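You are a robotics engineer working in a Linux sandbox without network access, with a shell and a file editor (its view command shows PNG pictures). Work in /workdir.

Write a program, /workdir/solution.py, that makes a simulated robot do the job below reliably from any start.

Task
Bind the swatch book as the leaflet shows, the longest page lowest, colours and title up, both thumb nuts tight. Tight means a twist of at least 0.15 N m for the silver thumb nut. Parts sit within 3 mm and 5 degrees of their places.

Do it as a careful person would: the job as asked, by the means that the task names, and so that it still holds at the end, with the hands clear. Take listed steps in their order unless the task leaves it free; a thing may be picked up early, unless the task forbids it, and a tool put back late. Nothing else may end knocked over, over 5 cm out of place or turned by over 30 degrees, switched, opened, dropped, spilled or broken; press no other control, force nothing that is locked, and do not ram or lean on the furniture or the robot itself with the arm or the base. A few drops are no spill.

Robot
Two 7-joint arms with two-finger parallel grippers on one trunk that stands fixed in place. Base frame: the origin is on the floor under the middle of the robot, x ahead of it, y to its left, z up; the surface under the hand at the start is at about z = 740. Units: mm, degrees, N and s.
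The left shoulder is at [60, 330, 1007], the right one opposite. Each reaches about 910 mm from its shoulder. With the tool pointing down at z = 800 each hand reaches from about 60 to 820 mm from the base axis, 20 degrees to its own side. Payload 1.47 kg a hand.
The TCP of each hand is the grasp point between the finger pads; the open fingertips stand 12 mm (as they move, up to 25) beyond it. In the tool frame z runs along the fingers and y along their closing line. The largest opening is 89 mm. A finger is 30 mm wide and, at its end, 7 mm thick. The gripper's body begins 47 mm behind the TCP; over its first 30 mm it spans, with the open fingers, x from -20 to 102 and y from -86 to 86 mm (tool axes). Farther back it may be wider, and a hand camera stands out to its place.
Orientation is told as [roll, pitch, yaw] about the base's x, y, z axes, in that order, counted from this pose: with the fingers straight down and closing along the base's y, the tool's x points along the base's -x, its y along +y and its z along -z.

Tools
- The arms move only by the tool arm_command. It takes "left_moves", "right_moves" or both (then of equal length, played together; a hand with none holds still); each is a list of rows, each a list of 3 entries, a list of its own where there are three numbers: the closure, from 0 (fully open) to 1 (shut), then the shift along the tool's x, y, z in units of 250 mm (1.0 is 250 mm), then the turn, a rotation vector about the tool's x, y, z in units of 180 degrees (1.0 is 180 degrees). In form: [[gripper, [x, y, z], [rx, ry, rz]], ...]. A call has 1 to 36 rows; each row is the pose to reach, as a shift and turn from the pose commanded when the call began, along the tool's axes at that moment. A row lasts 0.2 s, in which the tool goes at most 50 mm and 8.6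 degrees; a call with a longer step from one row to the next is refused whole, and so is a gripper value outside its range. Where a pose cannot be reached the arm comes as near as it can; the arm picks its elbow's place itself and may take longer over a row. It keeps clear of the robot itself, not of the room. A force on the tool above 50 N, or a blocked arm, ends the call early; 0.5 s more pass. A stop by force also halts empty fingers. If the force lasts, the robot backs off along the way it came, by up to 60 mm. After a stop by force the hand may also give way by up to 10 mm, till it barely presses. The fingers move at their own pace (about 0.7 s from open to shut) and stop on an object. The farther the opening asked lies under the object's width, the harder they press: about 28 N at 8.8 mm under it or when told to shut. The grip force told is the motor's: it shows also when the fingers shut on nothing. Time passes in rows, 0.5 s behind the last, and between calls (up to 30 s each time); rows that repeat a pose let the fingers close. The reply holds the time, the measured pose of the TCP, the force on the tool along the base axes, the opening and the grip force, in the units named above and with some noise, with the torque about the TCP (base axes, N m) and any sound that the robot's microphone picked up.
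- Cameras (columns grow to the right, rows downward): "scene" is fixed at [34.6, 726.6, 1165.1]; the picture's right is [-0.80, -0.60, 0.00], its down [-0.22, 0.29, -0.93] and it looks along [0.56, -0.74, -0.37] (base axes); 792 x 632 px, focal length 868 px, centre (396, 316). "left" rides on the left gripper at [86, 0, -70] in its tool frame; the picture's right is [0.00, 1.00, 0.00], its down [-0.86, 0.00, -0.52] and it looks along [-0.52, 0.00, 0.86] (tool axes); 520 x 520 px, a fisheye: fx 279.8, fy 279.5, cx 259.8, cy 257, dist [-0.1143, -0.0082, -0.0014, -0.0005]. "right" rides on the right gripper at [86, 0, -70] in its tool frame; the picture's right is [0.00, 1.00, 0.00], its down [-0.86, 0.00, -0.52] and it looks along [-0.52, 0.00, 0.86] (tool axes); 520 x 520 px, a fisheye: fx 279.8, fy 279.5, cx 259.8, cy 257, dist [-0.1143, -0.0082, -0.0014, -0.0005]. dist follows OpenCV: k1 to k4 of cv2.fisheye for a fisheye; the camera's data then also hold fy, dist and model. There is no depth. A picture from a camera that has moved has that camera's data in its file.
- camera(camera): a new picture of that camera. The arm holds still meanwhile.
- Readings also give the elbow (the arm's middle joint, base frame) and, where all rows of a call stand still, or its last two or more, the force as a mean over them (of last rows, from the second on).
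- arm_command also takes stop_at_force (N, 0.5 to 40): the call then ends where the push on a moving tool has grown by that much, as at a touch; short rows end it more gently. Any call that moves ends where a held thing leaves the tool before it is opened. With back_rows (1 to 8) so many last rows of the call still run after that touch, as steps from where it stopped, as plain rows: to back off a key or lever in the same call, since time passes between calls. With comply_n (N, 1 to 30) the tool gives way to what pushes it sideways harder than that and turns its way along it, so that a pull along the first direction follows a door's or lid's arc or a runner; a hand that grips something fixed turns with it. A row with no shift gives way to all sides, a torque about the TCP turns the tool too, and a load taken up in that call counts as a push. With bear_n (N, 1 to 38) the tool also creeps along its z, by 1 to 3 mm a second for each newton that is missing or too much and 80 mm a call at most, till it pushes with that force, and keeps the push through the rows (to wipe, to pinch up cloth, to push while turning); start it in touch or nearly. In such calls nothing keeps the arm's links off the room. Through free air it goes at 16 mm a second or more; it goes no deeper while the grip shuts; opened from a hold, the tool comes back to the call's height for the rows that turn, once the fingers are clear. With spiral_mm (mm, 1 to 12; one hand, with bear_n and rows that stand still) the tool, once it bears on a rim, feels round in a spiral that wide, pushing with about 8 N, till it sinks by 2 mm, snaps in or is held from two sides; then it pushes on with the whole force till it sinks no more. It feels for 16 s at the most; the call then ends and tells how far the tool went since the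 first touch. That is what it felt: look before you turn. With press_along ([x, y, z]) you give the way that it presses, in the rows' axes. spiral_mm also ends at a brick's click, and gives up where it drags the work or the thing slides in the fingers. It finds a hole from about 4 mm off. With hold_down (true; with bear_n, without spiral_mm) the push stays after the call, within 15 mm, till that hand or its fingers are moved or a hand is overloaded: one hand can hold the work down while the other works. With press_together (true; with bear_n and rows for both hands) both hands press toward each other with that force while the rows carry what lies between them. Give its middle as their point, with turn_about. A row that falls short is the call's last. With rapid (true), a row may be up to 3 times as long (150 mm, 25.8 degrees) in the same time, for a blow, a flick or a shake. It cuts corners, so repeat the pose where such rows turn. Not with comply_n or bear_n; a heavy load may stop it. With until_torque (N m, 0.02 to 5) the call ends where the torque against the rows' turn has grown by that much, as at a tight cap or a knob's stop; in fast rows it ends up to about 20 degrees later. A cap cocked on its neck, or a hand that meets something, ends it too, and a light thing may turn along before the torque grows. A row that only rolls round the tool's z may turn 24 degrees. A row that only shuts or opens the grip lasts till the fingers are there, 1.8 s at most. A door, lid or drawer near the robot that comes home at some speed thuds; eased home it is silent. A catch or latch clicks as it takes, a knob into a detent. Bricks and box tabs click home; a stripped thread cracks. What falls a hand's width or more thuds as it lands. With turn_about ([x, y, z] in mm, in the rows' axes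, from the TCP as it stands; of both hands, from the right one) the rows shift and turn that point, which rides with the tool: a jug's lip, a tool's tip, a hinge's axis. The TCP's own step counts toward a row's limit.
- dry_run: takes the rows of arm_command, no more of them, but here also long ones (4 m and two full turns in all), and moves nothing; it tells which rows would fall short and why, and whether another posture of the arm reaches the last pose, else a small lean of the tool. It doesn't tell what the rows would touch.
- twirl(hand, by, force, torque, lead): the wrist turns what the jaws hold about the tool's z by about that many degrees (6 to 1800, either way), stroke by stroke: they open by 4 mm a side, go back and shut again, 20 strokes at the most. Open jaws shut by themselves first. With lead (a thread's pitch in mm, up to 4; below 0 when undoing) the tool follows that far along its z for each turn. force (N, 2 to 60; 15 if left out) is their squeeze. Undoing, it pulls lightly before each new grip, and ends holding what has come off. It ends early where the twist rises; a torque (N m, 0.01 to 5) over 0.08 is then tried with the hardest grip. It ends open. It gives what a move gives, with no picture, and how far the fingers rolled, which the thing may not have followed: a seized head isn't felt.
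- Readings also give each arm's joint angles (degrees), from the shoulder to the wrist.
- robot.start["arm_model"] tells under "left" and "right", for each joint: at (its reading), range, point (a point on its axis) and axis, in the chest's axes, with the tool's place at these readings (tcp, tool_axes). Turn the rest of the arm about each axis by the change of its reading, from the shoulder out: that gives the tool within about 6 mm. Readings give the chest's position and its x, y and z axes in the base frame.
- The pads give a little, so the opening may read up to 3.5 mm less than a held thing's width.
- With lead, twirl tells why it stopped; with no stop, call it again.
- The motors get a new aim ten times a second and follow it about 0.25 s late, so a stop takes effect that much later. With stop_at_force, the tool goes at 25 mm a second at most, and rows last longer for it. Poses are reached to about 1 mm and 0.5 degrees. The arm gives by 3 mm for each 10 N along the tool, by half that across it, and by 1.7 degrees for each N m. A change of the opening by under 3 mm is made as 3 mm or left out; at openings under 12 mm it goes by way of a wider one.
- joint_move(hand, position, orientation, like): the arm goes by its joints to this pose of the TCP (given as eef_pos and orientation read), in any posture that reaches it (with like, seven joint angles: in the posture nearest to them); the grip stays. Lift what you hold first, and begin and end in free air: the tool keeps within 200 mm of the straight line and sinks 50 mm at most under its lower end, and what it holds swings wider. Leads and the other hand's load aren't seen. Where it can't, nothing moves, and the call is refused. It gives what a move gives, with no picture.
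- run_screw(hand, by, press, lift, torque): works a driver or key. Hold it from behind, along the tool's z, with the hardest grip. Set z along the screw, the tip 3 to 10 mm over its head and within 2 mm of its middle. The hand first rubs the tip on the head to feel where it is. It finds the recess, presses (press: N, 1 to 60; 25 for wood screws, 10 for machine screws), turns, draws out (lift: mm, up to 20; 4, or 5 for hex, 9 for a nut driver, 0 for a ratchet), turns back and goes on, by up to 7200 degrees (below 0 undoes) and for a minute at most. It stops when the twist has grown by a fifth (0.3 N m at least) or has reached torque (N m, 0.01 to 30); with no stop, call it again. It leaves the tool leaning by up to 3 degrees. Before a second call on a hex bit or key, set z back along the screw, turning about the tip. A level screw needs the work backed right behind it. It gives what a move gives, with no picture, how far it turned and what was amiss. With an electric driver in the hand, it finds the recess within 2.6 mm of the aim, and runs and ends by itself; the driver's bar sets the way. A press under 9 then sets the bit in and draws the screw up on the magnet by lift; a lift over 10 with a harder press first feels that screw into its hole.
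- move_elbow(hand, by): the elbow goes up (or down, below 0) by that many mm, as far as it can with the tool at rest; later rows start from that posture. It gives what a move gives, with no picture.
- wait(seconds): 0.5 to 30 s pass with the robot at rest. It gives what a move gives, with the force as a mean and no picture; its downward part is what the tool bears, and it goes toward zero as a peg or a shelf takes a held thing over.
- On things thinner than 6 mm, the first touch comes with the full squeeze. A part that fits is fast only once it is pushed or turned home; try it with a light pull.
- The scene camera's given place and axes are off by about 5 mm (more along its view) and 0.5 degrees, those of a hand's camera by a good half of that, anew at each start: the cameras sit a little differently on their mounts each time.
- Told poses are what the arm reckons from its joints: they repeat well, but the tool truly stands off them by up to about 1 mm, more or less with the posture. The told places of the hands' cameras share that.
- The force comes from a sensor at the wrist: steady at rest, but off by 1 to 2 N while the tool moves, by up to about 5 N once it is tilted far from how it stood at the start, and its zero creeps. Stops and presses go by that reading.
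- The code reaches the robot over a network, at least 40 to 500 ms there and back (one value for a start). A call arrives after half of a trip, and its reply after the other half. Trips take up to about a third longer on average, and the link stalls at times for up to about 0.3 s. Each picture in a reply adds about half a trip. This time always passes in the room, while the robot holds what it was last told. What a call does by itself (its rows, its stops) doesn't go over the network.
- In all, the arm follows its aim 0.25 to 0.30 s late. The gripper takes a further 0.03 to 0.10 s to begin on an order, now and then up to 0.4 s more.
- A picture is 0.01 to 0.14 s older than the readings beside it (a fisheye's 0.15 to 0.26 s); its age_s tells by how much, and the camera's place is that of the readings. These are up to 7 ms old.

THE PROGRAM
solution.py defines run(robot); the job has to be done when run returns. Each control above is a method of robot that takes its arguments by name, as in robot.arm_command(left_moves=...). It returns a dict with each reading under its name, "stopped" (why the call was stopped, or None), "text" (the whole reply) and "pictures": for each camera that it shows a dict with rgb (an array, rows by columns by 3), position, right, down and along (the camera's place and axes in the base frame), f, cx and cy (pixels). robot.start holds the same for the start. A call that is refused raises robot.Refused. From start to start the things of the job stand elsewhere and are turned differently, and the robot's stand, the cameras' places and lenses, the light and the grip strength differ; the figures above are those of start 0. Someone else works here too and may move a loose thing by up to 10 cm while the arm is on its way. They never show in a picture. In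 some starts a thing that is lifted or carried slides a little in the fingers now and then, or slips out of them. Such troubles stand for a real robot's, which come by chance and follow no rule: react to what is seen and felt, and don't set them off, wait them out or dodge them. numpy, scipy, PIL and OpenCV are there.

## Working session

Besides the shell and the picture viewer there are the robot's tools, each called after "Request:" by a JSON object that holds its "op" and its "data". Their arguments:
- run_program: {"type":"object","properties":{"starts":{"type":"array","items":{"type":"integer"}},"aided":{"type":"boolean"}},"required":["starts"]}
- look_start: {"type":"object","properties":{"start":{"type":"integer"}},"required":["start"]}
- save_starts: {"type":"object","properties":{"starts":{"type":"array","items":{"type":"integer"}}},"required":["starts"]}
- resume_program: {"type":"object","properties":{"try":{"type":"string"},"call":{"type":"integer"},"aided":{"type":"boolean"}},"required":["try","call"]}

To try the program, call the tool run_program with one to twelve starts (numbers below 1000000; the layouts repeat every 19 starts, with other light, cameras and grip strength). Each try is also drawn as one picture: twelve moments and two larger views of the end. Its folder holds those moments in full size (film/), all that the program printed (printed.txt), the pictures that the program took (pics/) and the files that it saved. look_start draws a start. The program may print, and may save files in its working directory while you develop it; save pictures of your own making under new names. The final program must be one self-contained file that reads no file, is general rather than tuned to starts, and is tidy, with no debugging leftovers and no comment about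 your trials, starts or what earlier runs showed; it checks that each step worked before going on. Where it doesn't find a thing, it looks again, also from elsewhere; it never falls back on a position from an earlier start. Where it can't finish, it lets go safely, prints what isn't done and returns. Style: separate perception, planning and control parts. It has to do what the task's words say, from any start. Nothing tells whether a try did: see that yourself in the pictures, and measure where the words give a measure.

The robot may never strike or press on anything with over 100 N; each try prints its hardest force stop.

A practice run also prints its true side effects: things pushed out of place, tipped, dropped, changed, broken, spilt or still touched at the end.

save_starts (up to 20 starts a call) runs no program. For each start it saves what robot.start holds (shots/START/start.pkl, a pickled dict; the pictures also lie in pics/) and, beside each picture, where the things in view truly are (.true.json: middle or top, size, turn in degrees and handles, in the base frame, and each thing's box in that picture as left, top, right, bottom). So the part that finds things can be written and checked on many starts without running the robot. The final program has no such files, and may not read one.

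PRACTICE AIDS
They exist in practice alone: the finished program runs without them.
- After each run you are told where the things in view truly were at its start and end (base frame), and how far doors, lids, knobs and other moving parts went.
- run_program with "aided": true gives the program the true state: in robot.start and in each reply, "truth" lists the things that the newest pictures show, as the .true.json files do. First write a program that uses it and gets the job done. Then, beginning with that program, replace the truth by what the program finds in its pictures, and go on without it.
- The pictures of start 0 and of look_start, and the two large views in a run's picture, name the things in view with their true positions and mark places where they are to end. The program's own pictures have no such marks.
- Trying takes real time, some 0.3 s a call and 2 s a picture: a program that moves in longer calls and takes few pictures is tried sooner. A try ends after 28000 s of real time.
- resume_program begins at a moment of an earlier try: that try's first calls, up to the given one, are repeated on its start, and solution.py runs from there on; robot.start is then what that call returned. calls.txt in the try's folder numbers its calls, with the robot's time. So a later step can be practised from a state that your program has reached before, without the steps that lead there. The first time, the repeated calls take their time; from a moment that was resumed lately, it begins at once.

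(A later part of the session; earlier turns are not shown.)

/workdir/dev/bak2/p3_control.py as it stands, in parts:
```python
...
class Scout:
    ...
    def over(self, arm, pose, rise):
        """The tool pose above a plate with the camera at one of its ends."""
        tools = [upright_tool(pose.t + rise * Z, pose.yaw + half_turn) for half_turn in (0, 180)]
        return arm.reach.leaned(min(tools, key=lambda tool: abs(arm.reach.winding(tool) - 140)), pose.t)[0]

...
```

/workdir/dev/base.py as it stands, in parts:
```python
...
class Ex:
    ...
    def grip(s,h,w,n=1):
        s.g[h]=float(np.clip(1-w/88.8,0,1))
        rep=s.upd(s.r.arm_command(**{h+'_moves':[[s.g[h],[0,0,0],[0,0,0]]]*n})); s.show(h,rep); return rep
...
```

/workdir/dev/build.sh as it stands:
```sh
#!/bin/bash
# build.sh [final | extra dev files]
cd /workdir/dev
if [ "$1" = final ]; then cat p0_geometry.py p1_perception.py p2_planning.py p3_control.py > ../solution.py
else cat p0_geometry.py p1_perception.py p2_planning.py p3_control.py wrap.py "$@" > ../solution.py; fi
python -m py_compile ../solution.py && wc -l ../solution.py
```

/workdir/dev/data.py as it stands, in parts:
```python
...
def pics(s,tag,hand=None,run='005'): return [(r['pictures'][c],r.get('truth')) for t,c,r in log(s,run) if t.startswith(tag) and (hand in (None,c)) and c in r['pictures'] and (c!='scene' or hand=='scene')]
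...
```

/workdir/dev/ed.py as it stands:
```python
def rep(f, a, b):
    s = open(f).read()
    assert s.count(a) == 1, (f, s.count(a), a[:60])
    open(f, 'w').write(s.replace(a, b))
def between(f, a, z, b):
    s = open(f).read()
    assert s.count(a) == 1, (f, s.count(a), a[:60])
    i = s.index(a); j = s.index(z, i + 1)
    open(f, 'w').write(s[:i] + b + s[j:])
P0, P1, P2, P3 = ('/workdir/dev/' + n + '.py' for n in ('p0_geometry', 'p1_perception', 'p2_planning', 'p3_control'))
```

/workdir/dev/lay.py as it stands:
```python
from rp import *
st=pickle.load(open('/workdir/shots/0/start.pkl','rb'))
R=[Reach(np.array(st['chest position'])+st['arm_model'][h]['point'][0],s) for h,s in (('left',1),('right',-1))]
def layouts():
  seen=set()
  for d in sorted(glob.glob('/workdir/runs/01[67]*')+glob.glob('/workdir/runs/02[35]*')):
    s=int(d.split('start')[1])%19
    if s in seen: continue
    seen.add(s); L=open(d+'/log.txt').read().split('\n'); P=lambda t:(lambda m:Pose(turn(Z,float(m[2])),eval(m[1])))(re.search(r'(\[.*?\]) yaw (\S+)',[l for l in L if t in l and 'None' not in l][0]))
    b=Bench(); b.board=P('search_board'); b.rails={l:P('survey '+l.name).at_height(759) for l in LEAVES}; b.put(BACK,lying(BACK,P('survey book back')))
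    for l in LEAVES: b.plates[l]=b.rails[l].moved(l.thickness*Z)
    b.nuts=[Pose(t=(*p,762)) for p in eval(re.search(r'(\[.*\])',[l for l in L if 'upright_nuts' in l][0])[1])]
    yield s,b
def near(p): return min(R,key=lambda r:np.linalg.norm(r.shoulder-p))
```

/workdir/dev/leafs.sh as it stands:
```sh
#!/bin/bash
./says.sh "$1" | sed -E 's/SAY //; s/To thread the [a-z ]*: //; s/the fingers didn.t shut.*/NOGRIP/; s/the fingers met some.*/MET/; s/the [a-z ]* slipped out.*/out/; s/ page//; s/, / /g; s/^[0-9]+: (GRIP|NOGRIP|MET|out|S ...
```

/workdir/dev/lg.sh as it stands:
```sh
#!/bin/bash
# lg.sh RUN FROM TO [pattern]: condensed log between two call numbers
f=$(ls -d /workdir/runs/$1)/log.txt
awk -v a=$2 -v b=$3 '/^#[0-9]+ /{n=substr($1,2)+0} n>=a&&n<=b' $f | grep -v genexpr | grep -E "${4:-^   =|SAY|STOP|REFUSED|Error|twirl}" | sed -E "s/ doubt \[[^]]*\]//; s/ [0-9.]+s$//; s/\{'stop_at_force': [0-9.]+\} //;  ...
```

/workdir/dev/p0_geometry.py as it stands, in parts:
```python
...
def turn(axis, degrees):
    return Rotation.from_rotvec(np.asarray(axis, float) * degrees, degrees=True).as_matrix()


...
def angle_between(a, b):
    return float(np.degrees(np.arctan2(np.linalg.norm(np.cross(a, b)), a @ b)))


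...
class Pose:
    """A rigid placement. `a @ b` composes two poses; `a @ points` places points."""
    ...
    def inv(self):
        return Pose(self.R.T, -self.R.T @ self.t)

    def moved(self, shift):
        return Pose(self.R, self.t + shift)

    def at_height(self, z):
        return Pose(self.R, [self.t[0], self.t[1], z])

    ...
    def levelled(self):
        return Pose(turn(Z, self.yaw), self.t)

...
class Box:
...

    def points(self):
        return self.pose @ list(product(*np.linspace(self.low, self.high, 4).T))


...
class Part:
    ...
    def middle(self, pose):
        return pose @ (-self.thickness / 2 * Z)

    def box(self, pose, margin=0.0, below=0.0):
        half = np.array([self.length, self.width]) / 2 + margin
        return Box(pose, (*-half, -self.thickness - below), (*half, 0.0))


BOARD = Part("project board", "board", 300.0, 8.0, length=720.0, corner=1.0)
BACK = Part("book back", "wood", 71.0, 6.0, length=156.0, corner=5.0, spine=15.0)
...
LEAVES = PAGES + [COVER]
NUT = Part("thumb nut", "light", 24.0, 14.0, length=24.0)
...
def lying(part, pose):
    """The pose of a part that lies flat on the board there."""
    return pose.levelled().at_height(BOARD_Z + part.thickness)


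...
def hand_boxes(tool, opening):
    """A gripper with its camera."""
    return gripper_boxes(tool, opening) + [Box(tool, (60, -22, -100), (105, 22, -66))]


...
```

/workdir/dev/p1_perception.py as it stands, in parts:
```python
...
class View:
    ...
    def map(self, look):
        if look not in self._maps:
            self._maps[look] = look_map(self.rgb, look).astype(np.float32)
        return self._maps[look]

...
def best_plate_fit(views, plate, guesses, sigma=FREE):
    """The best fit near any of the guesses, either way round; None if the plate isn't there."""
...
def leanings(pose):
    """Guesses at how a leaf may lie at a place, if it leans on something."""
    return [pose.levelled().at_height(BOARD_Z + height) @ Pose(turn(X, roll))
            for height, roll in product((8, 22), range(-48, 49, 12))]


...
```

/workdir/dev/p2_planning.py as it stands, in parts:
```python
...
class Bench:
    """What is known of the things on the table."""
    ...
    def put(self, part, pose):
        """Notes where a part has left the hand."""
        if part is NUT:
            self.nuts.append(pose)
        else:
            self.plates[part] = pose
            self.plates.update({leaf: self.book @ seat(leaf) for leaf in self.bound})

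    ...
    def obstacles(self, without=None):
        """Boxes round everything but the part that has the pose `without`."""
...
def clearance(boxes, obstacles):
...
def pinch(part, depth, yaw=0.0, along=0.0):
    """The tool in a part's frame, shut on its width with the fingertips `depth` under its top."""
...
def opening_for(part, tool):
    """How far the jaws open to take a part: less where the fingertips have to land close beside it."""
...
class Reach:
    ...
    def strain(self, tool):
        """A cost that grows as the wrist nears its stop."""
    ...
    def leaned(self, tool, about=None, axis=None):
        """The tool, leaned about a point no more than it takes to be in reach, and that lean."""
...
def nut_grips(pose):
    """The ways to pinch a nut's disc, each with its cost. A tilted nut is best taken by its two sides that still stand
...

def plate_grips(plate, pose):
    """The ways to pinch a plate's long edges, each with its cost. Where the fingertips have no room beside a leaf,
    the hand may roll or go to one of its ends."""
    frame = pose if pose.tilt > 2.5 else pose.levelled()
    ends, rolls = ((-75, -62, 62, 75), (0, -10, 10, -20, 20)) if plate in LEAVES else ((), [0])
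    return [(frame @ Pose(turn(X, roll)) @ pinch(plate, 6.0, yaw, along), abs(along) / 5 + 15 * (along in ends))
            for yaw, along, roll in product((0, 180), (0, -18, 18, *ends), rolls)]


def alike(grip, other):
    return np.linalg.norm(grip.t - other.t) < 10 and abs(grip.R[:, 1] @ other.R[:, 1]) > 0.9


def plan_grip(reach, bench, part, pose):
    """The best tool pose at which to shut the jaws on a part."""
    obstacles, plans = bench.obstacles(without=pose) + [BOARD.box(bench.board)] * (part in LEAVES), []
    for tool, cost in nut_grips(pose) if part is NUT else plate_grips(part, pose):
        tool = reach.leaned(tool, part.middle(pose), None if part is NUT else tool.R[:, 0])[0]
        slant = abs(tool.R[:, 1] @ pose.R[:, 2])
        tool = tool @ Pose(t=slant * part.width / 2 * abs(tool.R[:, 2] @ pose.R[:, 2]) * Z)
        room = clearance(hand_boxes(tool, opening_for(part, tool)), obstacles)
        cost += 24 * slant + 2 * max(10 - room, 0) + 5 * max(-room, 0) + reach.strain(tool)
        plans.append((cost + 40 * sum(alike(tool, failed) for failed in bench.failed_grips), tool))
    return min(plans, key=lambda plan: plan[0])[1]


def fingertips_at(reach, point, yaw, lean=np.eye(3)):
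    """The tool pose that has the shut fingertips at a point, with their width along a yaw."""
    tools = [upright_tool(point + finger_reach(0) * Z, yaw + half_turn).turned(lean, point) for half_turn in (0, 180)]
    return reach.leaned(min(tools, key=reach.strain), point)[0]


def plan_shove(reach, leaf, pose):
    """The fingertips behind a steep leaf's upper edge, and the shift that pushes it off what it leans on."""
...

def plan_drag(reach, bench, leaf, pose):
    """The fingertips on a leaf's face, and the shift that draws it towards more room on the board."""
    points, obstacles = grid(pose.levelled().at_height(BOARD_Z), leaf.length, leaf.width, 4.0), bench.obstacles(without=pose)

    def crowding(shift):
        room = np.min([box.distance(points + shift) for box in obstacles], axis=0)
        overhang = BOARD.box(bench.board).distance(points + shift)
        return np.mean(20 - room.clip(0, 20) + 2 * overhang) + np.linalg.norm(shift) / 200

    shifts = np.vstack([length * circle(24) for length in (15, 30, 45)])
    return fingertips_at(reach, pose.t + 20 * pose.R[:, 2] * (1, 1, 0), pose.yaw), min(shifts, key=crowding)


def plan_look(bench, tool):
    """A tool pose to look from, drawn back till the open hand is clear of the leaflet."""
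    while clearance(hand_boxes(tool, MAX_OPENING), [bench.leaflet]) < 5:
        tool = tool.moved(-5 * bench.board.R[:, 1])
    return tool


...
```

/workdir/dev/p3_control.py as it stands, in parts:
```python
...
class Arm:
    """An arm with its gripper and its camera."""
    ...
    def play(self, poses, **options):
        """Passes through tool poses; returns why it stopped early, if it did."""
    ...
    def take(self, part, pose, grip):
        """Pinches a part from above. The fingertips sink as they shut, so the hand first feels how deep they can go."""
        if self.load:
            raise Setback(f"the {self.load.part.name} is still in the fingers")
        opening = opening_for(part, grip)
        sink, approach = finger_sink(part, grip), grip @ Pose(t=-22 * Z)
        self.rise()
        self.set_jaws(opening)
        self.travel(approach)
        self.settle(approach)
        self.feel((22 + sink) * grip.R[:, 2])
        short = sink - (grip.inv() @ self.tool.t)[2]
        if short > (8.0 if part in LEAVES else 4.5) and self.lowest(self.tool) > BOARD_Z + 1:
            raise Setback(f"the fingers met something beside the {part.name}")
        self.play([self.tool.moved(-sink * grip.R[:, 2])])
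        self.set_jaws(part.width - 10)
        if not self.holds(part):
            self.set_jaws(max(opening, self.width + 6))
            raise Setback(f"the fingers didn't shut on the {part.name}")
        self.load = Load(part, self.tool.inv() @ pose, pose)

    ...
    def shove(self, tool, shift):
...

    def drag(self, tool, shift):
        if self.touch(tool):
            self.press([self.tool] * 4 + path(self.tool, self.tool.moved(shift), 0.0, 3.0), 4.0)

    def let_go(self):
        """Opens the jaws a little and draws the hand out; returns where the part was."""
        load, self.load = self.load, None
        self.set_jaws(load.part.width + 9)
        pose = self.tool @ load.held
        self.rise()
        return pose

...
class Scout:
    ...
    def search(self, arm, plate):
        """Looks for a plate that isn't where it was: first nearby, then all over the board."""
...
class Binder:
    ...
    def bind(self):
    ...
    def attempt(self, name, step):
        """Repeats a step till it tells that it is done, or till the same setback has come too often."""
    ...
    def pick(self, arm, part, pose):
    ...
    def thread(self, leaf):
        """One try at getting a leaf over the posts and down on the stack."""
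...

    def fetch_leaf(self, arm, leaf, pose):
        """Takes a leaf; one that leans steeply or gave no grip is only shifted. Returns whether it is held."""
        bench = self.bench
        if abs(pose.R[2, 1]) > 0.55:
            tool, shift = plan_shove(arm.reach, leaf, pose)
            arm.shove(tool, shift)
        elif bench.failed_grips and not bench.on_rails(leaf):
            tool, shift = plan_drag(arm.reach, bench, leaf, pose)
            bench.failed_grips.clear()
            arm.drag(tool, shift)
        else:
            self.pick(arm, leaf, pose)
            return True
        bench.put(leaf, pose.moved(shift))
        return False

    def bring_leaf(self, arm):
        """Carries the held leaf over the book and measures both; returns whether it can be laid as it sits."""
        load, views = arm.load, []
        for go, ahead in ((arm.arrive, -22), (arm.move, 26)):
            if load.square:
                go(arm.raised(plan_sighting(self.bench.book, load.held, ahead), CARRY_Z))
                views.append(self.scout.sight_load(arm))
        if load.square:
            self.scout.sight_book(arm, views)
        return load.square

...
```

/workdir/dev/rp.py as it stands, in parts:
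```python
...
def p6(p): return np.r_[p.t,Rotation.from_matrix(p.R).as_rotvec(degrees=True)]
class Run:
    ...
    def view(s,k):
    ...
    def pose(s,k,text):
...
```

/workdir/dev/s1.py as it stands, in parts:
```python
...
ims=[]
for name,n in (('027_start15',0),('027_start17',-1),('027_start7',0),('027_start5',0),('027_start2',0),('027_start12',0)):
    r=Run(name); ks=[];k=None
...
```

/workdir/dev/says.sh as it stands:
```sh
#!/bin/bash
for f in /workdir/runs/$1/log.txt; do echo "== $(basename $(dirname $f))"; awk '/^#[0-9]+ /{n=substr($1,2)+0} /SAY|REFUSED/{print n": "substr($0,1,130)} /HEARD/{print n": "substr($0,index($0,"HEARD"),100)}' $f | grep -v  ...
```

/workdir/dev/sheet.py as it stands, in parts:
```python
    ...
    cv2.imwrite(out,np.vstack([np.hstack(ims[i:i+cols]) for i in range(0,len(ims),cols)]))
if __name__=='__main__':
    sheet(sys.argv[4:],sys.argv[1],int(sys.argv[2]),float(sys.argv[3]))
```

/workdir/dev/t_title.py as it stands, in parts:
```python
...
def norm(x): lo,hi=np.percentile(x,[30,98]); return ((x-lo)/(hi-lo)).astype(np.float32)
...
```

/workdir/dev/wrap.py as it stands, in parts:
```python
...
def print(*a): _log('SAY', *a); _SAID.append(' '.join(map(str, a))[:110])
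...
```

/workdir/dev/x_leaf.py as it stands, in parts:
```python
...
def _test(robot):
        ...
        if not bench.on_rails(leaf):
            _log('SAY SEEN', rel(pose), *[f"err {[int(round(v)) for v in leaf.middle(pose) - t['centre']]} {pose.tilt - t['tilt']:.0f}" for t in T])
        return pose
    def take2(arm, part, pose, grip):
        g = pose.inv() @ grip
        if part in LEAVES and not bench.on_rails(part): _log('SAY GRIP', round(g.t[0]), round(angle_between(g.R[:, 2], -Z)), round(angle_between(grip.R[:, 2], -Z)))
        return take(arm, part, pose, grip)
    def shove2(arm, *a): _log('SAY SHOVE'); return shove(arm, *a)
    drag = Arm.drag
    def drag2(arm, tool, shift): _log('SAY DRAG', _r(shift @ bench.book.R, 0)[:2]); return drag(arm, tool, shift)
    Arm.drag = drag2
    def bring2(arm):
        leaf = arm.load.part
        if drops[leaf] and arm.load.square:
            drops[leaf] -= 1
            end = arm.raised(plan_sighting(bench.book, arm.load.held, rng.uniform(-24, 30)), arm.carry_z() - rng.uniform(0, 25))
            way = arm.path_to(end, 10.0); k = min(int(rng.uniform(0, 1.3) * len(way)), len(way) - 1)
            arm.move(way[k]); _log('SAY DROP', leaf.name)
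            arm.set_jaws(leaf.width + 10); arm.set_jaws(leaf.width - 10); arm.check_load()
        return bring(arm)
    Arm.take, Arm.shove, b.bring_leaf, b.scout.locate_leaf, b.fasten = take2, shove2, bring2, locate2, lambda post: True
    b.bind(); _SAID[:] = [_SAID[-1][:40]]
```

```bash
cd /workdir/dev && ls -t x_*.py *.sh | head -40 | tr '\n' ' '; grep -l "arm_model" x_*.py; ls ../runs | grep -v "_start[0-9]*$" | head; grep -c . ../runs/027_start15/calls.txt; sed -n 165,168p ../runs/027_start15/calls.txt | cut -c1-200; cat ed.py; python - <<'E'
from rp import *
r=Run('027_start15'); print(r.pics[28][4])
E
```

```text
leafs.sh x_leaf.py x_fault.py x_drop.py says.sh x_step.py x_base.py lg.sh build.sh 460
165 256.1 s arm_command
166 256.3 s camera
167 259.4 s arm_command
168 260.6 s arm_command
def rep(f, a, b):
    s = open(f).read()
    assert s.count(a) == 1, (f, s.count(a), a[:60])
    open(f, 'w').write(s.replace(a, b))
def between(f, a, z, b):
    s = open(f).read()
    assert s.count(a) == 1, (f, s.count(a), a[:60])
    i = s.index(a); j = s.index(z, i + 1)
    open(f, 'w').write(s[:i] + b + s[j:])
P0, P1, P2, P3 = ('/workdir/dev/' + n + '.py' for n in ('p0_geometry', 'p1_perception', 'p2_planning', 'p3_control'))
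[{'name': 'blue swatch page', 'centre': [472.0, 12.0, 755.0], 'size': [150.0, 59.0, 3.0], 'yaw': -88.0, 'tilt': 0, 'foot_top_z': [754.0, 757.0]}, {'name': 'teal swatch page', 'centre': [431.0, -74.0, 758.0], 'size': [150.0, 51.0, 3.0], 'yaw': -90.0, 'tilt': 19, 'foot_top_z': [748.0, 768.0]}, {'name': 'orange swatch page', 'centre': [473.0, -188.0, 760.0], 'size': [150.0, 43.0, 3.0], 'yaw': -87.0, 'tilt': 0, 'foot_top_z': [759.0, 762.0]}, {'name': 'pink swatch page', 'centre': [434.0, 211.0, 760.0], 'size': [150.0, 35.0, 3.0], 'yaw': -90.0, 'tilt': 0, 'foot_top_z': [759.0, 762.0]}, {'name': 'black book cover', 'centre': [553.0, -185.0, 761.0], 'size': [150.0, 27.0, 4.0], 'yaw': -89.0, 'tilt': 0, 'foot_top_z': [759.0, 763.0]}, {'name': 'silver thumb nut', 'centre': [372.0, 290.0, 755.0], 'size': [24.0, 24.0, 14.0], 'yaw': 37.0, 'tilt': 0, 'foot_top_z': [748.0, 762.0]}, {'name': 'silver thumb nut', 'centre': [388.0, 71.0, 755.0], 'size': [24.0, 24.0, 14.0], 'yaw': 26.0, 'tilt': 0, 'foot_top_z': [748.0, 762.0]}, {'name': 'swatch book back', 'centre': [468.0, 12.0, 763.0], 'size': [156.0, 71.0, 31.0], 'yaw': -88.0, 'tilt': 0, 'foot_top_z': [748.0, 779.0]}, {'name': 'grey project board', 'centre': [461.0, 12.0, 749.0], 'size': [720.0, 300.0, 19.0], 'yaw': -88.0, 'tilt': 0, 'foot_top_z': [740.0, 759.0]}, {'name': 'swatch book leaflet', 'centre': [750.0, 34.0, 873.0], 'size': [420.0, 193.0, 265.0], 'yaw': -87.0, 'tilt': 0, 'foot_top_z': [740.0, 1005.0]}, {'name': 'black hand wheel', 'centre': [510.0, 780.0, 782.0], 'size': [50.0, 50.0, 18.0], 'yaw': -99.0, 'tilt': 90, 'foot_top_z': [757.0, 807.0]}, {'name': 'beech feed block', 'centre': [394.0, 791.0, 765.0], 'size': [58.0, 52.0, 51.0], 'yaw': -85.0, 'tilt': 0, 'foot_top_z': [740.0, 791.0]}, {'name': 'parts rest', 'centre': [506.0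, 870.0, 751.0], 'size': [240.0, 110.0, 23.0], 'yaw': -88.0, 'tilt': 0, 'foot_top_z': [740.0, 762.0]}, {'name': 'black bearing clamp', 'centre': [371.0, 871.0, 748.0], 'size': [16.0, 72.0, 16.0], 'yaw': -85.0, 'tilt': 0, 'foot_top_z': [740.0, 756.0]}, {'name': 'white bed plate', 'centre': [528.0, 896.0, 765.0], 'size': [58.0, 160.0, 14.0], 'yaw': 2.0, 'tilt': 0, 'foot_top_z': [758.0, 772.0]}]
```

```bash
cd /workdir/dev && cat x_base.py x_step.py | cut -c1-220
```

```text
_CORR=[([0.6, -1.2, -1.9],[-0.67, -0.24, -0.24]),([1.1, 1.7, 2.8],[-0.11, 0.18, 0.49])]
_CAP=1e9
def _binder(robot, board, plates, bound):
    b = Binder(robot); bench = b.bench
    bench.board = Pose(turn(Z, board[2]), (*board[:2], BOARD_Z))
    for part, (x, y, yaw) in zip([BACK] + LEAVES, plates):
        bench.plates[part] = Pose(turn(Z, yaw), (x, y, BOARD_Z + part.thickness + RAIL_HEIGHT * (part is not BACK)))
    bench.rails = {leaf: bench.plates[leaf].at_height(BOARD_Z + RAIL_HEIGHT) for leaf in LEAVES}
    bench.bound = LEAVES[:bound]
    for leaf in bench.bound: bench.plates[leaf] = bench.book @ seat(leaf)
    for arm, (t, r) in zip(b.arms, _CORR):
        arm.correction = Pose(turn(np.array(r), 1.0), t); b.scout.book_heights[arm] = 754.0
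    return b
def _truth(robot, hand, tag, *words):
    rep = robot.camera(camera=hand)
    _log('SAY TRUTH', tag, [(t['name'][-5:], t['centre'], t['yaw'], t['tilt'], t['foot_top_z']) for t in rep['truth'] if any(w in t['name'] for w in words)])
def _test(robot):
    b = _binder(robot, (683, 87, -77), [(636.1, 72, -77.4), (707, 297, -75), (644, -127, -80), (732, -107, -76), (619, 277, -79), (809.3, -89.2, -78.5)], 4)
    L, R = b.arms
    b.pick(R, COVER, b.bench.plates[COVER])
    _truth(robot, 'right', 'lifted', 'cover')
    R.play([R.tool] * 15)
    _truth(robot, 'right', 'later', 'cover')
    b.lay_aside(R)
    _truth(robot, 'right', 'laid', 'cover')
    b.attempt('thread', lambda: b.thread(COVER), 2)
```

```bash
cd /workdir/dev && cat > cases.py <<'E'
from rp import *
from lay import R
def state(name, call):
    """bench etc. at the picture taken in that call"""
    r=Run(name); k=[i for i,p in enumerate(r.pics) if p[0]==call][0]
    L=r.lines[:[i for i,l in enumerate(r.lines) if l.startswith(f'#{call} ')][0]+3]
    P=lambda t,i=0:(lambda m:Pose(turn(Z,float(m[2])),eval(m[1])))(re.search(r'(\[.*?\]) yaw (\S+)',[l for l in L if re.search(t,l) and 'None' not in l][i]))
    b=Bench(); b.board=P('search_board'); b.rails={l:P('survey '+l.name).at_height(759) for l in LEAVES}
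    leaf=[l for l in LEAVES if l.name in r.after[k][0]][0]; b.bound=LEAVES[:LEAVES.index(leaf)]
    for l in LEAVES: b.plates[l]=b.rails[l].moved(l.thickness*Z)
    b.put(BACK,lying(BACK,P('fit_plate<.* book back',-1)))
    b.nuts=[Pose(t=(*p,762)) for p in eval(re.search(r'(\[.*\])',[l for l in L if 'upright_nuts' in l][0])[1])]
    g=P('best_plate_fit<locate '+leaf.name,-1)
    b.plates[leaf]=best_plate_fit([r.view(k-1),r.view(k)],leaf,[g]+leanings(g)).pose
    return r,b,leaf,r.state[k][0],r.pics[k][1]
CASES=[('027_start15',166),('027_start17',501),('027_start7',177),('027_start5',150),('027_start2',249),('027_start12',519),('027_start17',302)]
if __name__=='__main__':
    out=[]; f=lambda p:np.round(p6(p),2).tolist()
    for name,call in CASES:
        r,b,leaf,tool,hand=state(name,call)
        out.append(dict(name=name,call=call,hand=hand,at=tool.t.tolist(),board=f(b.board),plates=[f(b.plates[p]) for p in [BACK]+LEAVES],rails=[f(b.rails[p]) for p in LEAVES],nuts=[f(n) for n in b.nuts],leaf=LEAVES.index(leaf),corr=[f(r.corr[h]) for h in ('left','right')],gains=[r.gains[h].tolist() for h in ('left','right')]))
    open('x_cases.py','w').write('\n_CASES = '+repr(out)+'''
def _P6(v): return Pose(turn(np.array(v[3:]), 1.0), v[:3])
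def _bench(c, b):
    b.board = _P6(c['board']); b.plates = dict(zip([BACK] + LEAVES, map(_P6, c['plates']))); b.rails = dict(zip(LEAVES, map(_P6, c['rails'])))
    b.nuts = list(map(_P6, c['nuts'])); b.bound = LEAVES[:c['leaf']]
    return b
''')
E
python cases.py && cat > s2.py <<'E'
from lay import *
exec(open('x_cases.py').read())
for c in _CASES:
    b=_bench(c,Bench()); leaf=LEAVES[c['leaf']]; pose=b.plates[leaf]; reach=near(pose.t); print(c['name'],c['call'],'r',round(np.degrees(np.arcsin(pose.R[2,1]))))
    for i in range(3):
        t0=time.time(); g=plan_grip(reach,b,leaf,pose); l=pose.inv()@g
        hb=hand_boxes(g,opening_for(leaf,g))
        print('   along',round(l.t[0]),'slant',round(angle_between(l.R[:,2],-Z)),'rooms',sorted(round(clearance(hb,[o]),1) for o in b.obstacles(pose))[:3],'board',round(clearance(hb,[BOARD.box(b.board)]),1),f'{time.time()-t0:.1f}s'); b.failed_grips.append(g)
E
python s2.py
```

```text
027_start15 166 r 19
   along 0 slant 20 rooms [-3.8, -0.5, 7.1] board -4.1 0.1s
   along 18 slant 20 rooms [1.7, 10.6, 12.6] board -4.0 0.1s
   along -18 slant 20 rooms [-3.9, -0.6, 1.0] board -4.2 0.1s
027_start17 501 r -16
   along -18 slant 10 rooms [0.5, 13.8, 19.3] board -3.8 0.1s
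   along 18 slant 0 rooms [-1.7, -0.2, 1.7] board -5.8 0.1s
   along 0 slant 20 rooms [-5.8, -2.5, 1.2] board -6.3 0.1s
027_start7 177 r -20
   along -18 slant 20 rooms [1.1, 1.2, 2.2] board -3.8 0.1s
   along 0 slant 10 rooms [-5.8, -4.9, -2.8] board -6.5 0.1s
   along 18 slant 10 rooms [-5.8, -5.0, -2.8] board -6.4 0.1s
027_start5 150 r -7
   along 0 slant 0 rooms [0.3, 2.2, 38.0] board -3.1 0.1s
   along 18 slant 0 rooms [0.2, 20.2, 21.7] board -3.2 0.1s
   along -62 slant 0 rooms [0.5, 1.7, 35.4] board -2.9 0.1s
027_start2 249 r 29
   along 0 slant 20 rooms [-3.9, -2.5, 8.9] board 3.5 0.1s
   along 18 slant 0 rooms [-4.8, -4.5, -3.5] board -0.4 0.1s
   along -18 slant 20 rooms [-3.8, -2.4, 15.1] board 3.6 0.1s
027_start12 519 r 30
   along 0 slant 0 rooms [0.3, 1.2, 34.1] board -7.8 0.1s
   along -18 slant 0 rooms [0.2, 1.2, 34.3] board -7.8 0.1s
   along 18 slant 0 rooms [0.2, 1.2, 34.0] board -7.8 0.1s
027_start17 302 r 33
   along 0 slant 0 rooms [-5.4, 10.8, 11.5] board -3.0 0.1s
   along -18 slant 0 rooms [-5.4, 5.9, 10.7] board -3.0 0.1s
   along 18 slant 0 rooms [-5.5, 10.8, 15.5] board -3.0 0.1s
```

```bash
cd /workdir/dev && mkdir -p bak5 && cp p?_*.py bak5/ && cat > a.py <<'E'
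from ed import *
rep(P0,'''    def points(self):
        return self.pose @ list(''','''    def deepened(self, depth):
        return Box(self.pose, self.low - depth * Z, self.high)

    def points(self):
        return self.pose @ list(''')
between(P2,'def plate_grips','def alike','''def plate_grips(plate, pose):
    """The ways to pinch a plate's long edges, each with its cost. Where the fingertips have no room beside a leaf,
    the hand may roll or go towards one of its ends."""
    frame = pose if pose.tilt > 2.5 else pose.levelled()
    places, rolls = (range(-81, 82, 9), range(-30, 31, 5)) if plate in LEAVES else ((0, -18, 18), [0])
    return [(frame @ Pose(turn(X, roll)) @ pinch(plate, 6.0, yaw, along), abs(along) / 5 + 15 * (abs(along) > 20))
            for yaw, along, roll in product((0, 180), places, rolls)]


''')
between(P2,'def plan_grip','def fingertips_at','''def plan_grip(reach, bench, part, pose):
    """The best tool pose at which to shut the jaws on a part. The fingertips may land a little short of it,
    but need room all round till they are nearly there."""
    obstacles = [box.deepened(20) for box in bench.obstacles(without=pose)] + [BOARD.box(bench.board)] * (part in LEAVES)
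    plans = []
    for tool, cost in nut_grips(pose) if part is NUT else plate_grips(part, pose):
        tool = reach.leaned(tool, part.middle(pose), None if part is NUT else tool.R[:, 0])[0]
        slant = abs(tool.R[:, 1] @ pose.R[:, 2])
        tool = tool @ Pose(t=slant * part.width / 2 * abs(tool.R[:, 2] @ pose.R[:, 2]) * Z)
        room, room_before = (clearance(hand_boxes(tool @ Pose(t=-short * Z), opening_for(part, tool)), obstacles) for short in (0, 8))
        cost += 24 * slant + 2 * max(10 - room, 0) + 5 * max(-room, 0) + 8 * max(4 - room_before, 0) + reach.strain(tool)
        plans.append((cost + 40 * sum(alike(tool, failed) for failed in bench.failed_grips), tool))
    return min(plans, key=lambda plan: plan[0])[1]


''')
between(P2,'def plan_drag','def plan_look','')
between(P3,'    def drag(self','    def let_go','')
between(P3,'    def fetch_leaf','    def bring_leaf','''    def fetch_leaf(self, arm, leaf, pose):
        """Takes a leaf; one that leans steeply, or leans and gives no grip, is pushed over. Returns whether it is held."""
        bench = self.bench
        if abs(pose.R[2, 1]) > (0.55 if len(bench.failed_grips) < 2 else 0.08):
            tool, shift = plan_shove(arm.reach, leaf, pose)
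            bench.failed_grips.clear()
            arm.shove(tool, shift)
            bench.put(leaf, pose.moved(shift))
        else:
            self.pick(arm, leaf, pose)
        return arm.load is not None

''')
rep(P3,'''        self.play([self.tool.moved(-sink * grip.R[:, 2])])
''','''        if part in LEAVES:  # to catch a thin edge, fingertips that have landed stay down
            sink -= np.clip(short, 0, sink)
        self.play([self.tool.moved(-sink * grip.R[:, 2])])
''')
E
python a.py && sed -i 's/for o in b.obstacles(pose))/for o in [x.deepened(20) for x in b.obstacles(pose)])/' s2.py && python s2.py
```

```text
027_start15 166 r 19
   along 9 slant 15 rooms [1.7, 3.6, 11.1] board -4.7 1.0s
   along -9 slant 10 rooms [-4.1, -1.1, 3.7] board -6.0 1.0s
   along 18 slant 5 rooms [2.2, 11.2, 12.6] board -6.9 1.0s
027_start17 501 r -16
   along -36 slant 15 rooms [6.8, 31.8, 37.1] board -2.6 1.0s
   along -54 slant 15 rooms [19.1, 21.7, 24.4] board -2.6 1.0s
   along -45 slant 5 rooms [15.2, 28.1, 29.8] board -4.9 1.0s
027_start7 177 r -20
   along -45 slant 20 rooms [3.8, 7.5, 9.6] board -3.9 1.0s
   along -45 slant 20 rooms [3.8, 7.5, 9.6] board -3.9 0.9s
   along -45 slant 20 rooms [3.8, 7.5, 9.6] board -3.9 0.9s
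027_start5 150 r -7
   along 9 slant 0 rooms [0.2, 11.2, 30.0] board -3.1 0.9s
   along 27 slant 0 rooms [0.2, 12.7, 29.0] board -3.2 0.9s
   along -81 slant 5 rooms [5.3, 19.1, 19.9] board -1.7 0.9s
027_start2 249 r 29
   along 0 slant 30 rooms [-2.5, 0.5, 8.9] board 6.4 1.0s
   along -18 slant 30 rooms [-2.5, 0.5, 15.1] board 6.5 1.0s
   along 81 slant 30 rooms [0.3, 0.5, 9.2] board 6.1 0.9s
027_start12 519 r 30
   along -27 slant 30 rooms [6.4, 6.7, 34.8] board -3.0 0.9s
   along 27 slant 30 rooms [4.4, 8.1, 40.3] board -3.0 0.9s
   along -45 slant 30 rooms [16.8, 18.1, 18.1] board -3.0 0.9s
027_start17 302 r 33
   along 0 slant 30 rooms [-1.6, 12.0, 32.7] board 4.4 1.0s
   along -18 slant 30 rooms [-1.6, 7.6, 40.0] board 4.4 1.0s
   along 18 slant 30 rooms [-1.6, 15.5, 28.5] board 4.4 1.0s
```

```bash
cd /workdir/dev && python - <<'E'
s=open('x_leaf.py').read()
i=s.index("    drag = Arm.drag"); j=s.index("    def bring2")
s=s[:i]+s[j:]
s=s.replace("    b.bind(); _SAID[:] = [_SAID[-1][:40]]",'''    if '_CASES' not in globals():
        b.bind(); _SAID[:] = [_SAID[-1][:40]]; return
    c = min(_CASES, key=lambda c: np.linalg.norm(np.array(c['at']) - robot.start[c['hand'] + '_eef_pos']))
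    globals()['_CAP'] = robot.start['time'] + 420
    _bench(c, bench); leaf = LEAVES[c['leaf']]; drops[leaf] = 0; b.book_ready = True; b.home = bench.book
    for arm, corr, gains in zip(b.arms, c['corr'], c['gains']):
        arm.correction, arm.gains = _P6(corr), np.array(gains, np.float32); b.scout.book_heights[arm] = 754.0
    _SAID[:] = [str(b.attempt('thread the leaf', lambda: b.thread(leaf)))]''')
open('x_leaf.py','w').write(s)
E
./build.sh x_cases.py x_leaf.py
```

```text
1964 ../solution.py
```

Request:
{"op": "resume_program", "data": {"try": "027_start7", "call": 177, "aided": true}}

```text
start 7: the program ran to its end; ended at 273 s after 0 calls; force stops 0; side effects: none; picture: runs/028_start7/film.png
truly, at the start (base frame, mm): blue swatch page middle [534.0, 173.0, 760.0], turned -92.0 degrees; teal swatch page middle [348.0, -214.0, 760.0], turned -97.0 degrees; orange swatch page middle [438.0, -221.0, 760.0], turned -93.0 degrees; pink swatch page middle [444.0, 180.0, 760.0], turned -96.0 degrees; black book cover middle [518.0, -227.0, 761.0], turned -95.0 degrees; silver thumb nut middle [310.0, 245.0, 750.0], turned 119.0 degrees; silver thumb nut middle [308.0, -29.0, 755.0], turned -154.0 degrees; swatch book back middle [455.0, -21.0, 763.0], turned -94.0 degrees; grey project board middle [448.0, -21.0, 749.0], turned -94.0 degrees; swatch book leaflet middle [732.0, -78.0, 873.0], turned -96.0 degrees
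truly, at the end (base frame, mm): blue swatch page middle [459.0, -22.0, 755.0], turned -94.0 degrees; teal swatch page middle [383.0, -164.0, 758.0], turned -95.0 degrees; orange swatch page middle [438.0, -221.0, 760.0], turned -93.0 degrees; pink swatch page middle [444.0, 180.0, 760.0], turned -97.0 degrees; black book cover middle [518.0, -227.0, 761.0], turned -95.0 degrees; silver thumb nut middle [310.0, 245.0, 750.0], turned 119.0 degrees; silver thumb nut middle [308.0, -29.0, 755.0], turned -154.0 degrees; swatch book back middle [455.0, -21.0, 763.0], turned -94.0 degrees; grey project board middle [448.0, -21.0, 749.0], turned -94.0 degrees; black hand wheel middle [583.0, 737.0, 782.0], turned -105.0 degrees; swatch book leaflet middle [732.0, -78.0, 873.0], turned -96.0 degrees; beech feed block middle [469.0, 761.0, 765.0], turned -91.0 degrees; parts rest middle [590.0, 827.0, 751.0], turned -94.0 degrees; black bearing clamp middle [455.0, 842.0, 748.0], turned -91.0 degrees; white bed plate middle [613.0, 850.0, 765.0], turned -4.0 degrees; silver bearing block middle [459.0, 892.0, 759.0], turned -94.0 degrees
Traceback (most recent call last):
  File "solution.py", line 1915, in run
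    try: (globals().get('_test') or _run)(proxy)
         ~~~~~~~~~~~~~~~~~~~~~~~~~~~~~~~~^^^^^^^
  File "solution.py", line 1930, in _test
    rng = np.random.default_rng(int(np.asarray(robot.start['pictures']['left']['rgb']).sum()) % 100000)
                                               ~~~~~~~~~~~~~~~~~~~~~~~^^^^^^^^
KeyError: 'left'

 [0 calls, 0 s, real 240]
```

```bash
cd /workdir/dev && sed -i "s/robot.start\['pictures'\]\['left'\]\['rgb'\]/(robot.start['pictures'].get('left') or {'rgb': 0})['rgb']/" x_leaf.py && ./build.sh x_cases.py x_leaf.py
```

```text
1964 ../solution.py
```

Request:
{"op": "resume_program", "data": {"try": "027_start7", "call": 177, "aided": true}}

```text
start 7: the program ran to its end; ended at 377 s after 70 calls; force stops 0; side effects: none; picture: runs/029_start7/film.png
truly, at the start (base frame, mm): blue swatch page middle [534.0, 173.0, 760.0], turned -92.0 degrees; teal swatch page middle [348.0, -214.0, 760.0], turned -97.0 degrees; orange swatch page middle [438.0, -221.0, 760.0], turned -93.0 degrees; pink swatch page middle [444.0, 180.0, 760.0], turned -96.0 degrees; black book cover middle [518.0, -227.0, 761.0], turned -95.0 degrees; silver thumb nut middle [310.0, 245.0, 750.0], turned 119.0 degrees; silver thumb nut middle [308.0, -29.0, 755.0], turned -154.0 degrees; swatch book back middle [455.0, -21.0, 763.0], turned -94.0 degrees; grey project board middle [448.0, -21.0, 749.0], turned -94.0 degrees; swatch book leaflet middle [732.0, -78.0, 873.0], turned -96.0 degrees
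truly, at the end (base frame, mm): blue swatch page middle [460.0, -22.0, 755.0], turned -94.0 degrees; teal swatch page middle [464.0, -22.0, 758.0], turned -94.0 degrees; orange swatch page middle [438.0, -221.0, 760.0], turned -93.0 degrees; pink swatch page middle [444.0, 180.0, 760.0], turned -97.0 degrees; black book cover middle [518.0, -227.0, 761.0], turned -95.0 degrees; silver thumb nut middle [310.0, 245.0, 750.0], turned 119.0 degrees; silver thumb nut middle [308.0, -29.0, 755.0], turned -154.0 degrees; swatch book back middle [455.0, -21.0, 763.0], turned -94.0 degrees; grey project board middle [448.0, -21.0, 749.0], turned -94.0 degrees; swatch book leaflet middle [732.0, -78.0, 873.0], turned -96.0 degrees; black hand wheel middle [583.0, 737.0, 782.0], turned -105.0 degrees; beech feed block middle [469.0, 761.0, 765.0], turned -91.0 degrees; parts rest middle [590.0, 827.0, 751.0], turned -94.0 degrees; white bed plate middle [613.0, 850.0, 765.0], turned -4.0 degrees
True [70 calls, 376.3 s, real 148]
```

```bash
cd /workdir/dev && ./leafs.sh '029*'; W=150 ./lg.sh 029_start7 0 60 'feel<take|set_jaws<take'
```

```text
029_start7|6 [147 -63 4] y-1 r-20 p0|GRIP -45 20 0|out|25 [148 -63 4] y-1 r-20 p0|GRIP -45 20 0
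#7 t281 r 1 set_jaws<take<take2<pick<fetch_leaf pos [423.4 -166.4 818.1] rpy [0.1 -0.2 -94.1] w 58.8 F [0.2 0.1 0.2] J [19 1 5 142 0 35 -61]
#10 t287 r 16 feel<take<take2<pick<fetch_leaf pos [387.0 -118.9 769.1] rpy [0.1 -0.1 -94.6] w 58.8 F [0.4 -0.1 0.8] J [23 8 9 145 -3 26 -50] STOP stop
#12 t290 r 1 set_jaws<take<take2<pick<fetch_leaf pos [387.5 -118.6 771.3] rpy [0.0 0.0 -94.4] w 48.5 F [-0.8 0.4 4.8] J [23 7 9 145 -2 26 -50]
#26 t314 r 1 set_jaws<take<take2<pick<fetch_leaf pos [422.1 -167.4 810.9] rpy [0.1 0.2 -94.2] w 58.8 F [0.3 0.1 0.2] J [20 2 4 143 0 33 -61]
#30 t322 r 16 feel<take<take2<pick<fetch_leaf pos [387.0 -120.5 769.3] rpy [-0.1 -0.5 -94.2] w 58.8 F [0.3 0.2 0.5] J [24 8 8 145 -3 26 -50] STOP stop
#32 t324 r 1 set_jaws<take<take2<pick<fetch_leaf pos [387.2 -120.2 771.4] rpy [0.0 -0.3 -94.2] w 48.8 F [0.0 -0.7 4.7] J [24 7 8 145 -3 26 -50]
#42 t339 r 1 set_jaws<take<take2<pick<fetch_leaf pos [351.3 -211.1 822.3] rpy [0.0 0.1 -97.5] w 59.6 F [0.3 0.3 0.2] J [24 -14 -2 159 0 35 -59]
#47 t347 r 16 feel<take<take2<pick<fetch_leaf pos [352.7 -210.5 775.1] rpy [0.0 0.1 -101.2] w 59.6 F [0.4 0.2 0.2] J [23 -4 -1 160 0 24 -56]
#49 t348 r 1 set_jaws<take<take2<pick<fetch_leaf pos [353.1 -210.4 776.4] rpy [0.0 0.1 -101.2] w 50.7 F [0.5 0.3 0.5] J [23 -4 -1 160 0 24 -56]
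```

```bash
cd /workdir/dev && W=260 ./lg.sh 029_start7 12 15 '.'; W=150 ./lg.sh 029_start7 32 38 '.'
```

```text
#12 t290 r 1 set_jaws<take<take2<pick<fetch_leaf pos [387.5 -118.6 771.3] rpy [0.0 0.0 -94.4] w 48.5 F [-0.8 0.4 4.8] J [23 7 9 145 -2 26 -50]
#13 t291 r 6 move<rise<pick<fetch_leaf pos [387.0 -119.4 807.1] rpy [-0.2 -0.2 -94.6] w 37.7 F [0.2 0.1 0.4] J [22 1 9 145 0 33 -52]  STOP stopped in row 4: the held thing left the tool; the commanded pose is now the measured one
SAY To thread the leaf: the teal page slipped out of the fingers
#14 t292 r 1 move<rise<park<withdraw<recover pos [386.9 -119.5 815.9] rpy [-0.2 -0.2 -94.5] w 40.7 F [0.2 0.1 0.1] J [22 0 9 144 0 35 -52]
#15 t295 r 11 move<park<withdraw<recover pos [489.6 -500.8 956.9] rpy [0.2 0.1 -131.7] w 40.7 F [0.6 0.1 0.3] J [-3 0 -18 119 0 61 -69]
#32 t324 r 1 set_jaws<take<take2<pick<fetch_leaf pos [387.2 -120.2 771.4] rpy [0.0 -0.3 -94.2] w 48.8 F [0.0 -0.7 4.7] J [24 7 8 145 -3 26 -50]
#33 t326 r 6 move<rise<pick<fetch_leaf pos [386.2 -120.4 839.2] rpy [0.0 -0.4 -94.2] w 48.8 F [0.2 0.2 -0.1] J [24 -3 8 144 0 39 -53]
#34 t328 r 3 put_down<place<lay_aside pos [351.9 -166.4 850.0] rpy [19.8 0.0 -98.0] w 48.8 F [0.3 -0.1 0.1] J [18 -24 16 166 -17 22 -32]
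#35 t329 r 5 put_down<place<lay_aside pos [352.4 -165.8 800.7] rpy [19.9 -0.5 -97.4] w 48.8 F [0.6 0.0 -0.2] J [2 -12 28 166 -35 11 -17]
#36 t332 r 20 feel<put_down<place<lay_aside pos [351.9 -166.4 790.6] rpy [19.8 -0.5 -97.5] w 48.8 F [-1.2 -1.0 3.3] J [-3 -9 32 165 -44 9 -10] STOP st
#37 t333 r 1 set_jaws<let_go<put_down<place<lay_aside pos [352.8 -166.1 790.7] rpy [19.8 -0.5 -97.5] w 60.3 F [0.2 -0.1 0.3] J [-3 -9 32 165 -44 9 -10
#38 t334 r 3 move<rise<let_go<put_down<place<lay_aside pos [351.9 -166.3 824.1] rpy [19.8 -0.5 -97.5] w 60.3 F [0.2 0.0 0.2] J [12 -18 21 167 -23 16 -
```

Request:
{"op": "resume_program", "data": {"try": "027_start5", "call": 150, "aided": true}}

```text
start 5: the program ran to its end; ended at 412 s after 118 calls; force stops 0; side effects: none; picture: runs/030_start5/film.png
truly, at the start (base frame, mm): blue swatch page middle [579.0, 269.0, 760.0], turned -81.0 degrees; teal swatch page middle [477.0, -148.0, 760.0], turned -86.0 degrees; orange swatch page middle [566.0, -136.0, 760.0], turned -82.0 degrees; pink swatch page middle [490.0, 257.0, 760.0], turned -85.0 degrees; black book cover middle [645.0, -126.0, 761.0], turned -84.0 degrees; silver thumb nut middle [411.0, 135.0, 755.0], turned 150.0 degrees; silver thumb nut middle [366.0, 211.0, 755.0], turned 165.0 degrees; swatch book back middle [542.0, 62.0, 763.0], turned -83.0 degrees; grey project board middle [535.0, 61.0, 749.0], turned -83.0 degrees
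truly, at the end (base frame, mm): blue swatch page middle [551.0, 62.0, 755.0], turned -82.0 degrees; teal swatch page middle [477.0, -148.0, 760.0], turned -86.0 degrees; orange swatch page middle [566.0, -136.0, 760.0], turned -82.0 degrees; pink swatch page middle [490.0, 257.0, 760.0], turned -85.0 degrees; black book cover middle [645.0, -126.0, 761.0], turned -84.0 degrees; silver thumb nut middle [411.0, 135.0, 755.0], turned 150.0 degrees; swatch book back middle [547.0, 62.0, 763.0], turned -82.0 degrees; grey project board middle [535.0, 61.0, 749.0], turned -83.0 degrees; swatch book leaflet middle [815.0, 12.0, 873.0], turned -80.0 degrees
True [118 calls, 411.6 s, real 583]
```

Request:
{"op": "resume_program", "data": {"try": "027_start2", "call": 249, "aided": true}}

```text
start 2: the program ran to its end; ended at 563 s after 130 calls; force stops 0; side effects: none; picture: runs/031_start2/film.png
truly, at the start (base frame, mm): blue swatch page middle [707.0, 297.0, 760.0], turned -75.0 degrees; teal swatch page middle [644.0, -127.0, 760.0], turned -80.0 degrees; orange swatch page middle [732.0, -108.0, 760.0], turned -76.0 degrees; pink swatch page middle [619.0, 277.0, 760.0], turned -79.0 degrees; black book cover middle [810.0, -90.0, 761.0], turned -78.0 degrees; silver thumb nut middle [494.0, 328.0, 755.0], turned 67.0 degrees; silver thumb nut middle [556.0, 19.0, 755.0], turned -175.0 degrees
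truly, at the end (base frame, mm): blue swatch page middle [644.0, 72.0, 755.0], turned -77.0 degrees; teal swatch page middle [649.0, 73.0, 758.0], turned -77.0 degrees; orange swatch page middle [732.0, -108.0, 760.0], turned -76.0 degrees; pink swatch page middle [617.0, 276.0, 760.0], turned -77.0 degrees; black book cover middle [810.0, -90.0, 761.0], turned -78.0 degrees; silver thumb nut middle [494.0, 328.0, 755.0], turned 67.0 degrees; silver thumb nut middle [556.0, 19.0, 755.0], turned -175.0 degrees; swatch book back middle [641.0, 71.0, 763.0], turned -77.0 degrees; grey project board middle [683.0, 86.0, 749.0], turned -77.0 degrees; swatch book leaflet middle [944.0, 220.0, 873.0], turned -79.0 degrees
True [130 calls, 562.9 s, real 567]
```

```bash
cd /workdir/dev && ./leafs.sh '03[01]*'
```

```text
030_start5|6 [-19 52 1] y-0 r-7 p-0|GRIP 9 0 7|NOGRIP|25 [-19 57 1] y-0 r-6 p-0|GRIP 27 0 6|out|57 [1 10 3] y1 r0 p-0|GRIP 0 1 0|71: the book isn't where it was
031_start2|6 [12 2 18] y0 r29 p0|GRIP 0 30 1|NOGRIP|25 [13 3 19] y0 r31 p-0|GRIP -18 30 1|NOGRIP|43 [14 4 17] y0 r28 p0|SHOVE|66 [14 -4 6] y1 r-0 p0|GRIP 0 0 0|80: the book isn't where it was
```

```bash
cd /workdir/dev && W=130 ./lg.sh 031_start2 0 40 'feel<take|set_jaws<take'; W=130 ./lg.sh 030_start5 0 45 'feel<take|set_jaws<take|STOP'
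```

```text
#7 t370 l 1 set_jaws<take<take2<pick<fetch_leaf pos [678.7 69.1 831.6] rpy [-0.2 -0.1 102.2] w 58.9 F [0.4 0.3 0.6] J [18 48 7 68 
#11 t378 l 16 feel<take<take2<pick<fetch_leaf pos [640.0 60.6 777.9] rpy [0.1 0.0 102.3] w 59.2 F [-0.5 0.8 3.1] J [19 46 7 82 -6 
#13 t380 l 1 set_jaws<take<take2<pick<fetch_leaf pos [641.2 60.0 780.4] rpy [-0.1 0.0 102.3] w 41.2 F [0.8 -0.1 6.7] J [19 45 7 81
#14 t382 l 1 set_jaws<take<take2<pick<fetch_leaf pos [641.2 59.9 779.8] rpy [-0.1 0.0 102.3] w 58.9 F [0.7 0.3 0.5] J [19 45 7 82 
#26 t404 l 1 set_jaws<take<take2<pick<fetch_leaf pos [678.6 68.2 831.6] rpy [0.4 0.0 102.5] w 58.9 F [0.7 0.5 0.6] J [14 49 13 67 
#29 t412 l 16 feel<take<take2<pick<fetch_leaf pos [637.2 78.0 776.0] rpy [-0.7 0.1 102.5] w 59.2 F [1.0 0.4 0.9] J [13 44 12 86 -1
#31 t414 l 1 set_jaws<take<take2<pick<fetch_leaf pos [637.0 76.4 780.9] rpy [-0.6 0.2 102.5] w 41.2 F [-0.5 -0.2 4.3] J [13 43 13 
#32 t415 l 1 set_jaws<take<take2<pick<fetch_leaf pos [636.8 76.5 781.0] rpy [-0.6 0.1 102.5] w 59.2 F [0.9 -0.1 0.8] J [13 43 12 8
#7 t241 l 1 set_jaws<take<take2<pick<fetch_leaf pos [629.7 94.6 815.3] rpy [0.1 0.1 97.9] w 66.9 F [0.5 0.1 -0.3] J [17 37 6 89 -5
#10 t247 l 16 feel<take<take2<pick<fetch_leaf pos [593.7 79.7 772.4] rpy [7.1 0.0 97.5] w 66.9 F [-0.1 0.4 1.9] J [16 41 8 90 -2 5
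#12 t249 l 1 set_jaws<take<take2<pick<fetch_leaf pos [595.3 79.4 777.1] rpy [6.7 0.1 97.5] w 49.9 F [-0.1 0.5 7.7] J [16 40 8 90 -
#13 t251 l 1 set_jaws<take<take2<pick<fetch_leaf pos [595.1 79.4 777.5] rpy [6.7 0.1 97.5] w 67.2 F [0.3 0.1 -0.2] J [16 40 8 90 -
#26 t274 l 1 set_jaws<take<take2<pick<fetch_leaf pos [630.1 93.1 815.6] rpy [-0.1 0.0 97.7] w 66.9 F [0.5 0.1 -0.1] J [16 38 7 89 
#30 t281 l 16 feel<take<take2<pick<fetch_leaf pos [599.9 62.3 771.9] rpy [6.3 -0.2 97.9] w 66.9 F [0.3 0.1 1.2] J [17 43 9 87 -4 5
#32 t283 l 1 set_jaws<take<take2<pick<fetch_leaf pos [601.1 62.8 773.4] rpy [6.1 -0.1 98.0] w 59.2 F [1.4 0.9 2.8] J [17 43 9 87 -
#45 t300 l 6 feel<lower_leaf pos [549.2 34.0 779.1] rpy [-1.3 0.1 97.2] w 49.3 F [1.3 -0.8 4.1] J [22 33 9 104 -9 41 -45] STOP sto
```

Request:
{"op": "resume_program", "data": {"try": "027_start12", "call": 519, "aided": true}}

```text
start 12: the program ran to its end; ended at 860 s after 65 calls; force stops 0; side effects: none; picture: runs/032_start12/film.png
truly, at the start (base frame, mm): blue swatch page middle [582.0, 337.0, 760.0], turned -77.0 degrees; teal swatch page middle [507.0, -85.0, 760.0], turned -82.0 degrees; orange swatch page middle [595.0, -68.0, 760.0], turned -78.0 degrees; pink swatch page middle [494.0, 320.0, 760.0], turned -81.0 degrees; black book cover middle [673.0, -52.0, 761.0], turned -80.0 degrees; silver thumb nut middle [395.0, 110.0, 751.0], turned 129.0 degrees; silver thumb nut middle [644.0, 367.0, 755.0], turned 20.0 degrees; swatch book back middle [558.0, 129.0, 763.0], turned -79.0 degrees; grey project board middle [552.0, 128.0, 749.0], turned -79.0 degrees
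truly, at the end (base frame, mm): blue swatch page middle [560.0, 129.0, 755.0], turned -78.0 degrees; teal swatch page middle [564.0, 130.0, 758.0], turned -78.0 degrees; orange swatch page middle [568.0, 131.0, 761.0], turned -78.0 degrees; pink swatch page middle [572.0, 132.0, 764.0], turned -78.0 degrees; black book cover middle [576.0, 133.0, 768.0], turned -78.0 degrees; silver thumb nut middle [395.0, 110.0, 750.0], turned 130.0 degrees; silver thumb nut middle [644.0, 367.0, 755.0], turned 20.0 degrees; swatch book back middle [556.0, 129.0, 763.0], turned -78.0 degrees; grey project board middle [552.0, 128.0, 749.0], turned -79.0 degrees; swatch book leaflet middle [815.0, 176.0, 873.0], turned -78.0 degrees; black hand wheel middle [478.0, 894.0, 782.0], turned -89.0 degrees
True [65 calls, 860.2 s, real 852]
```

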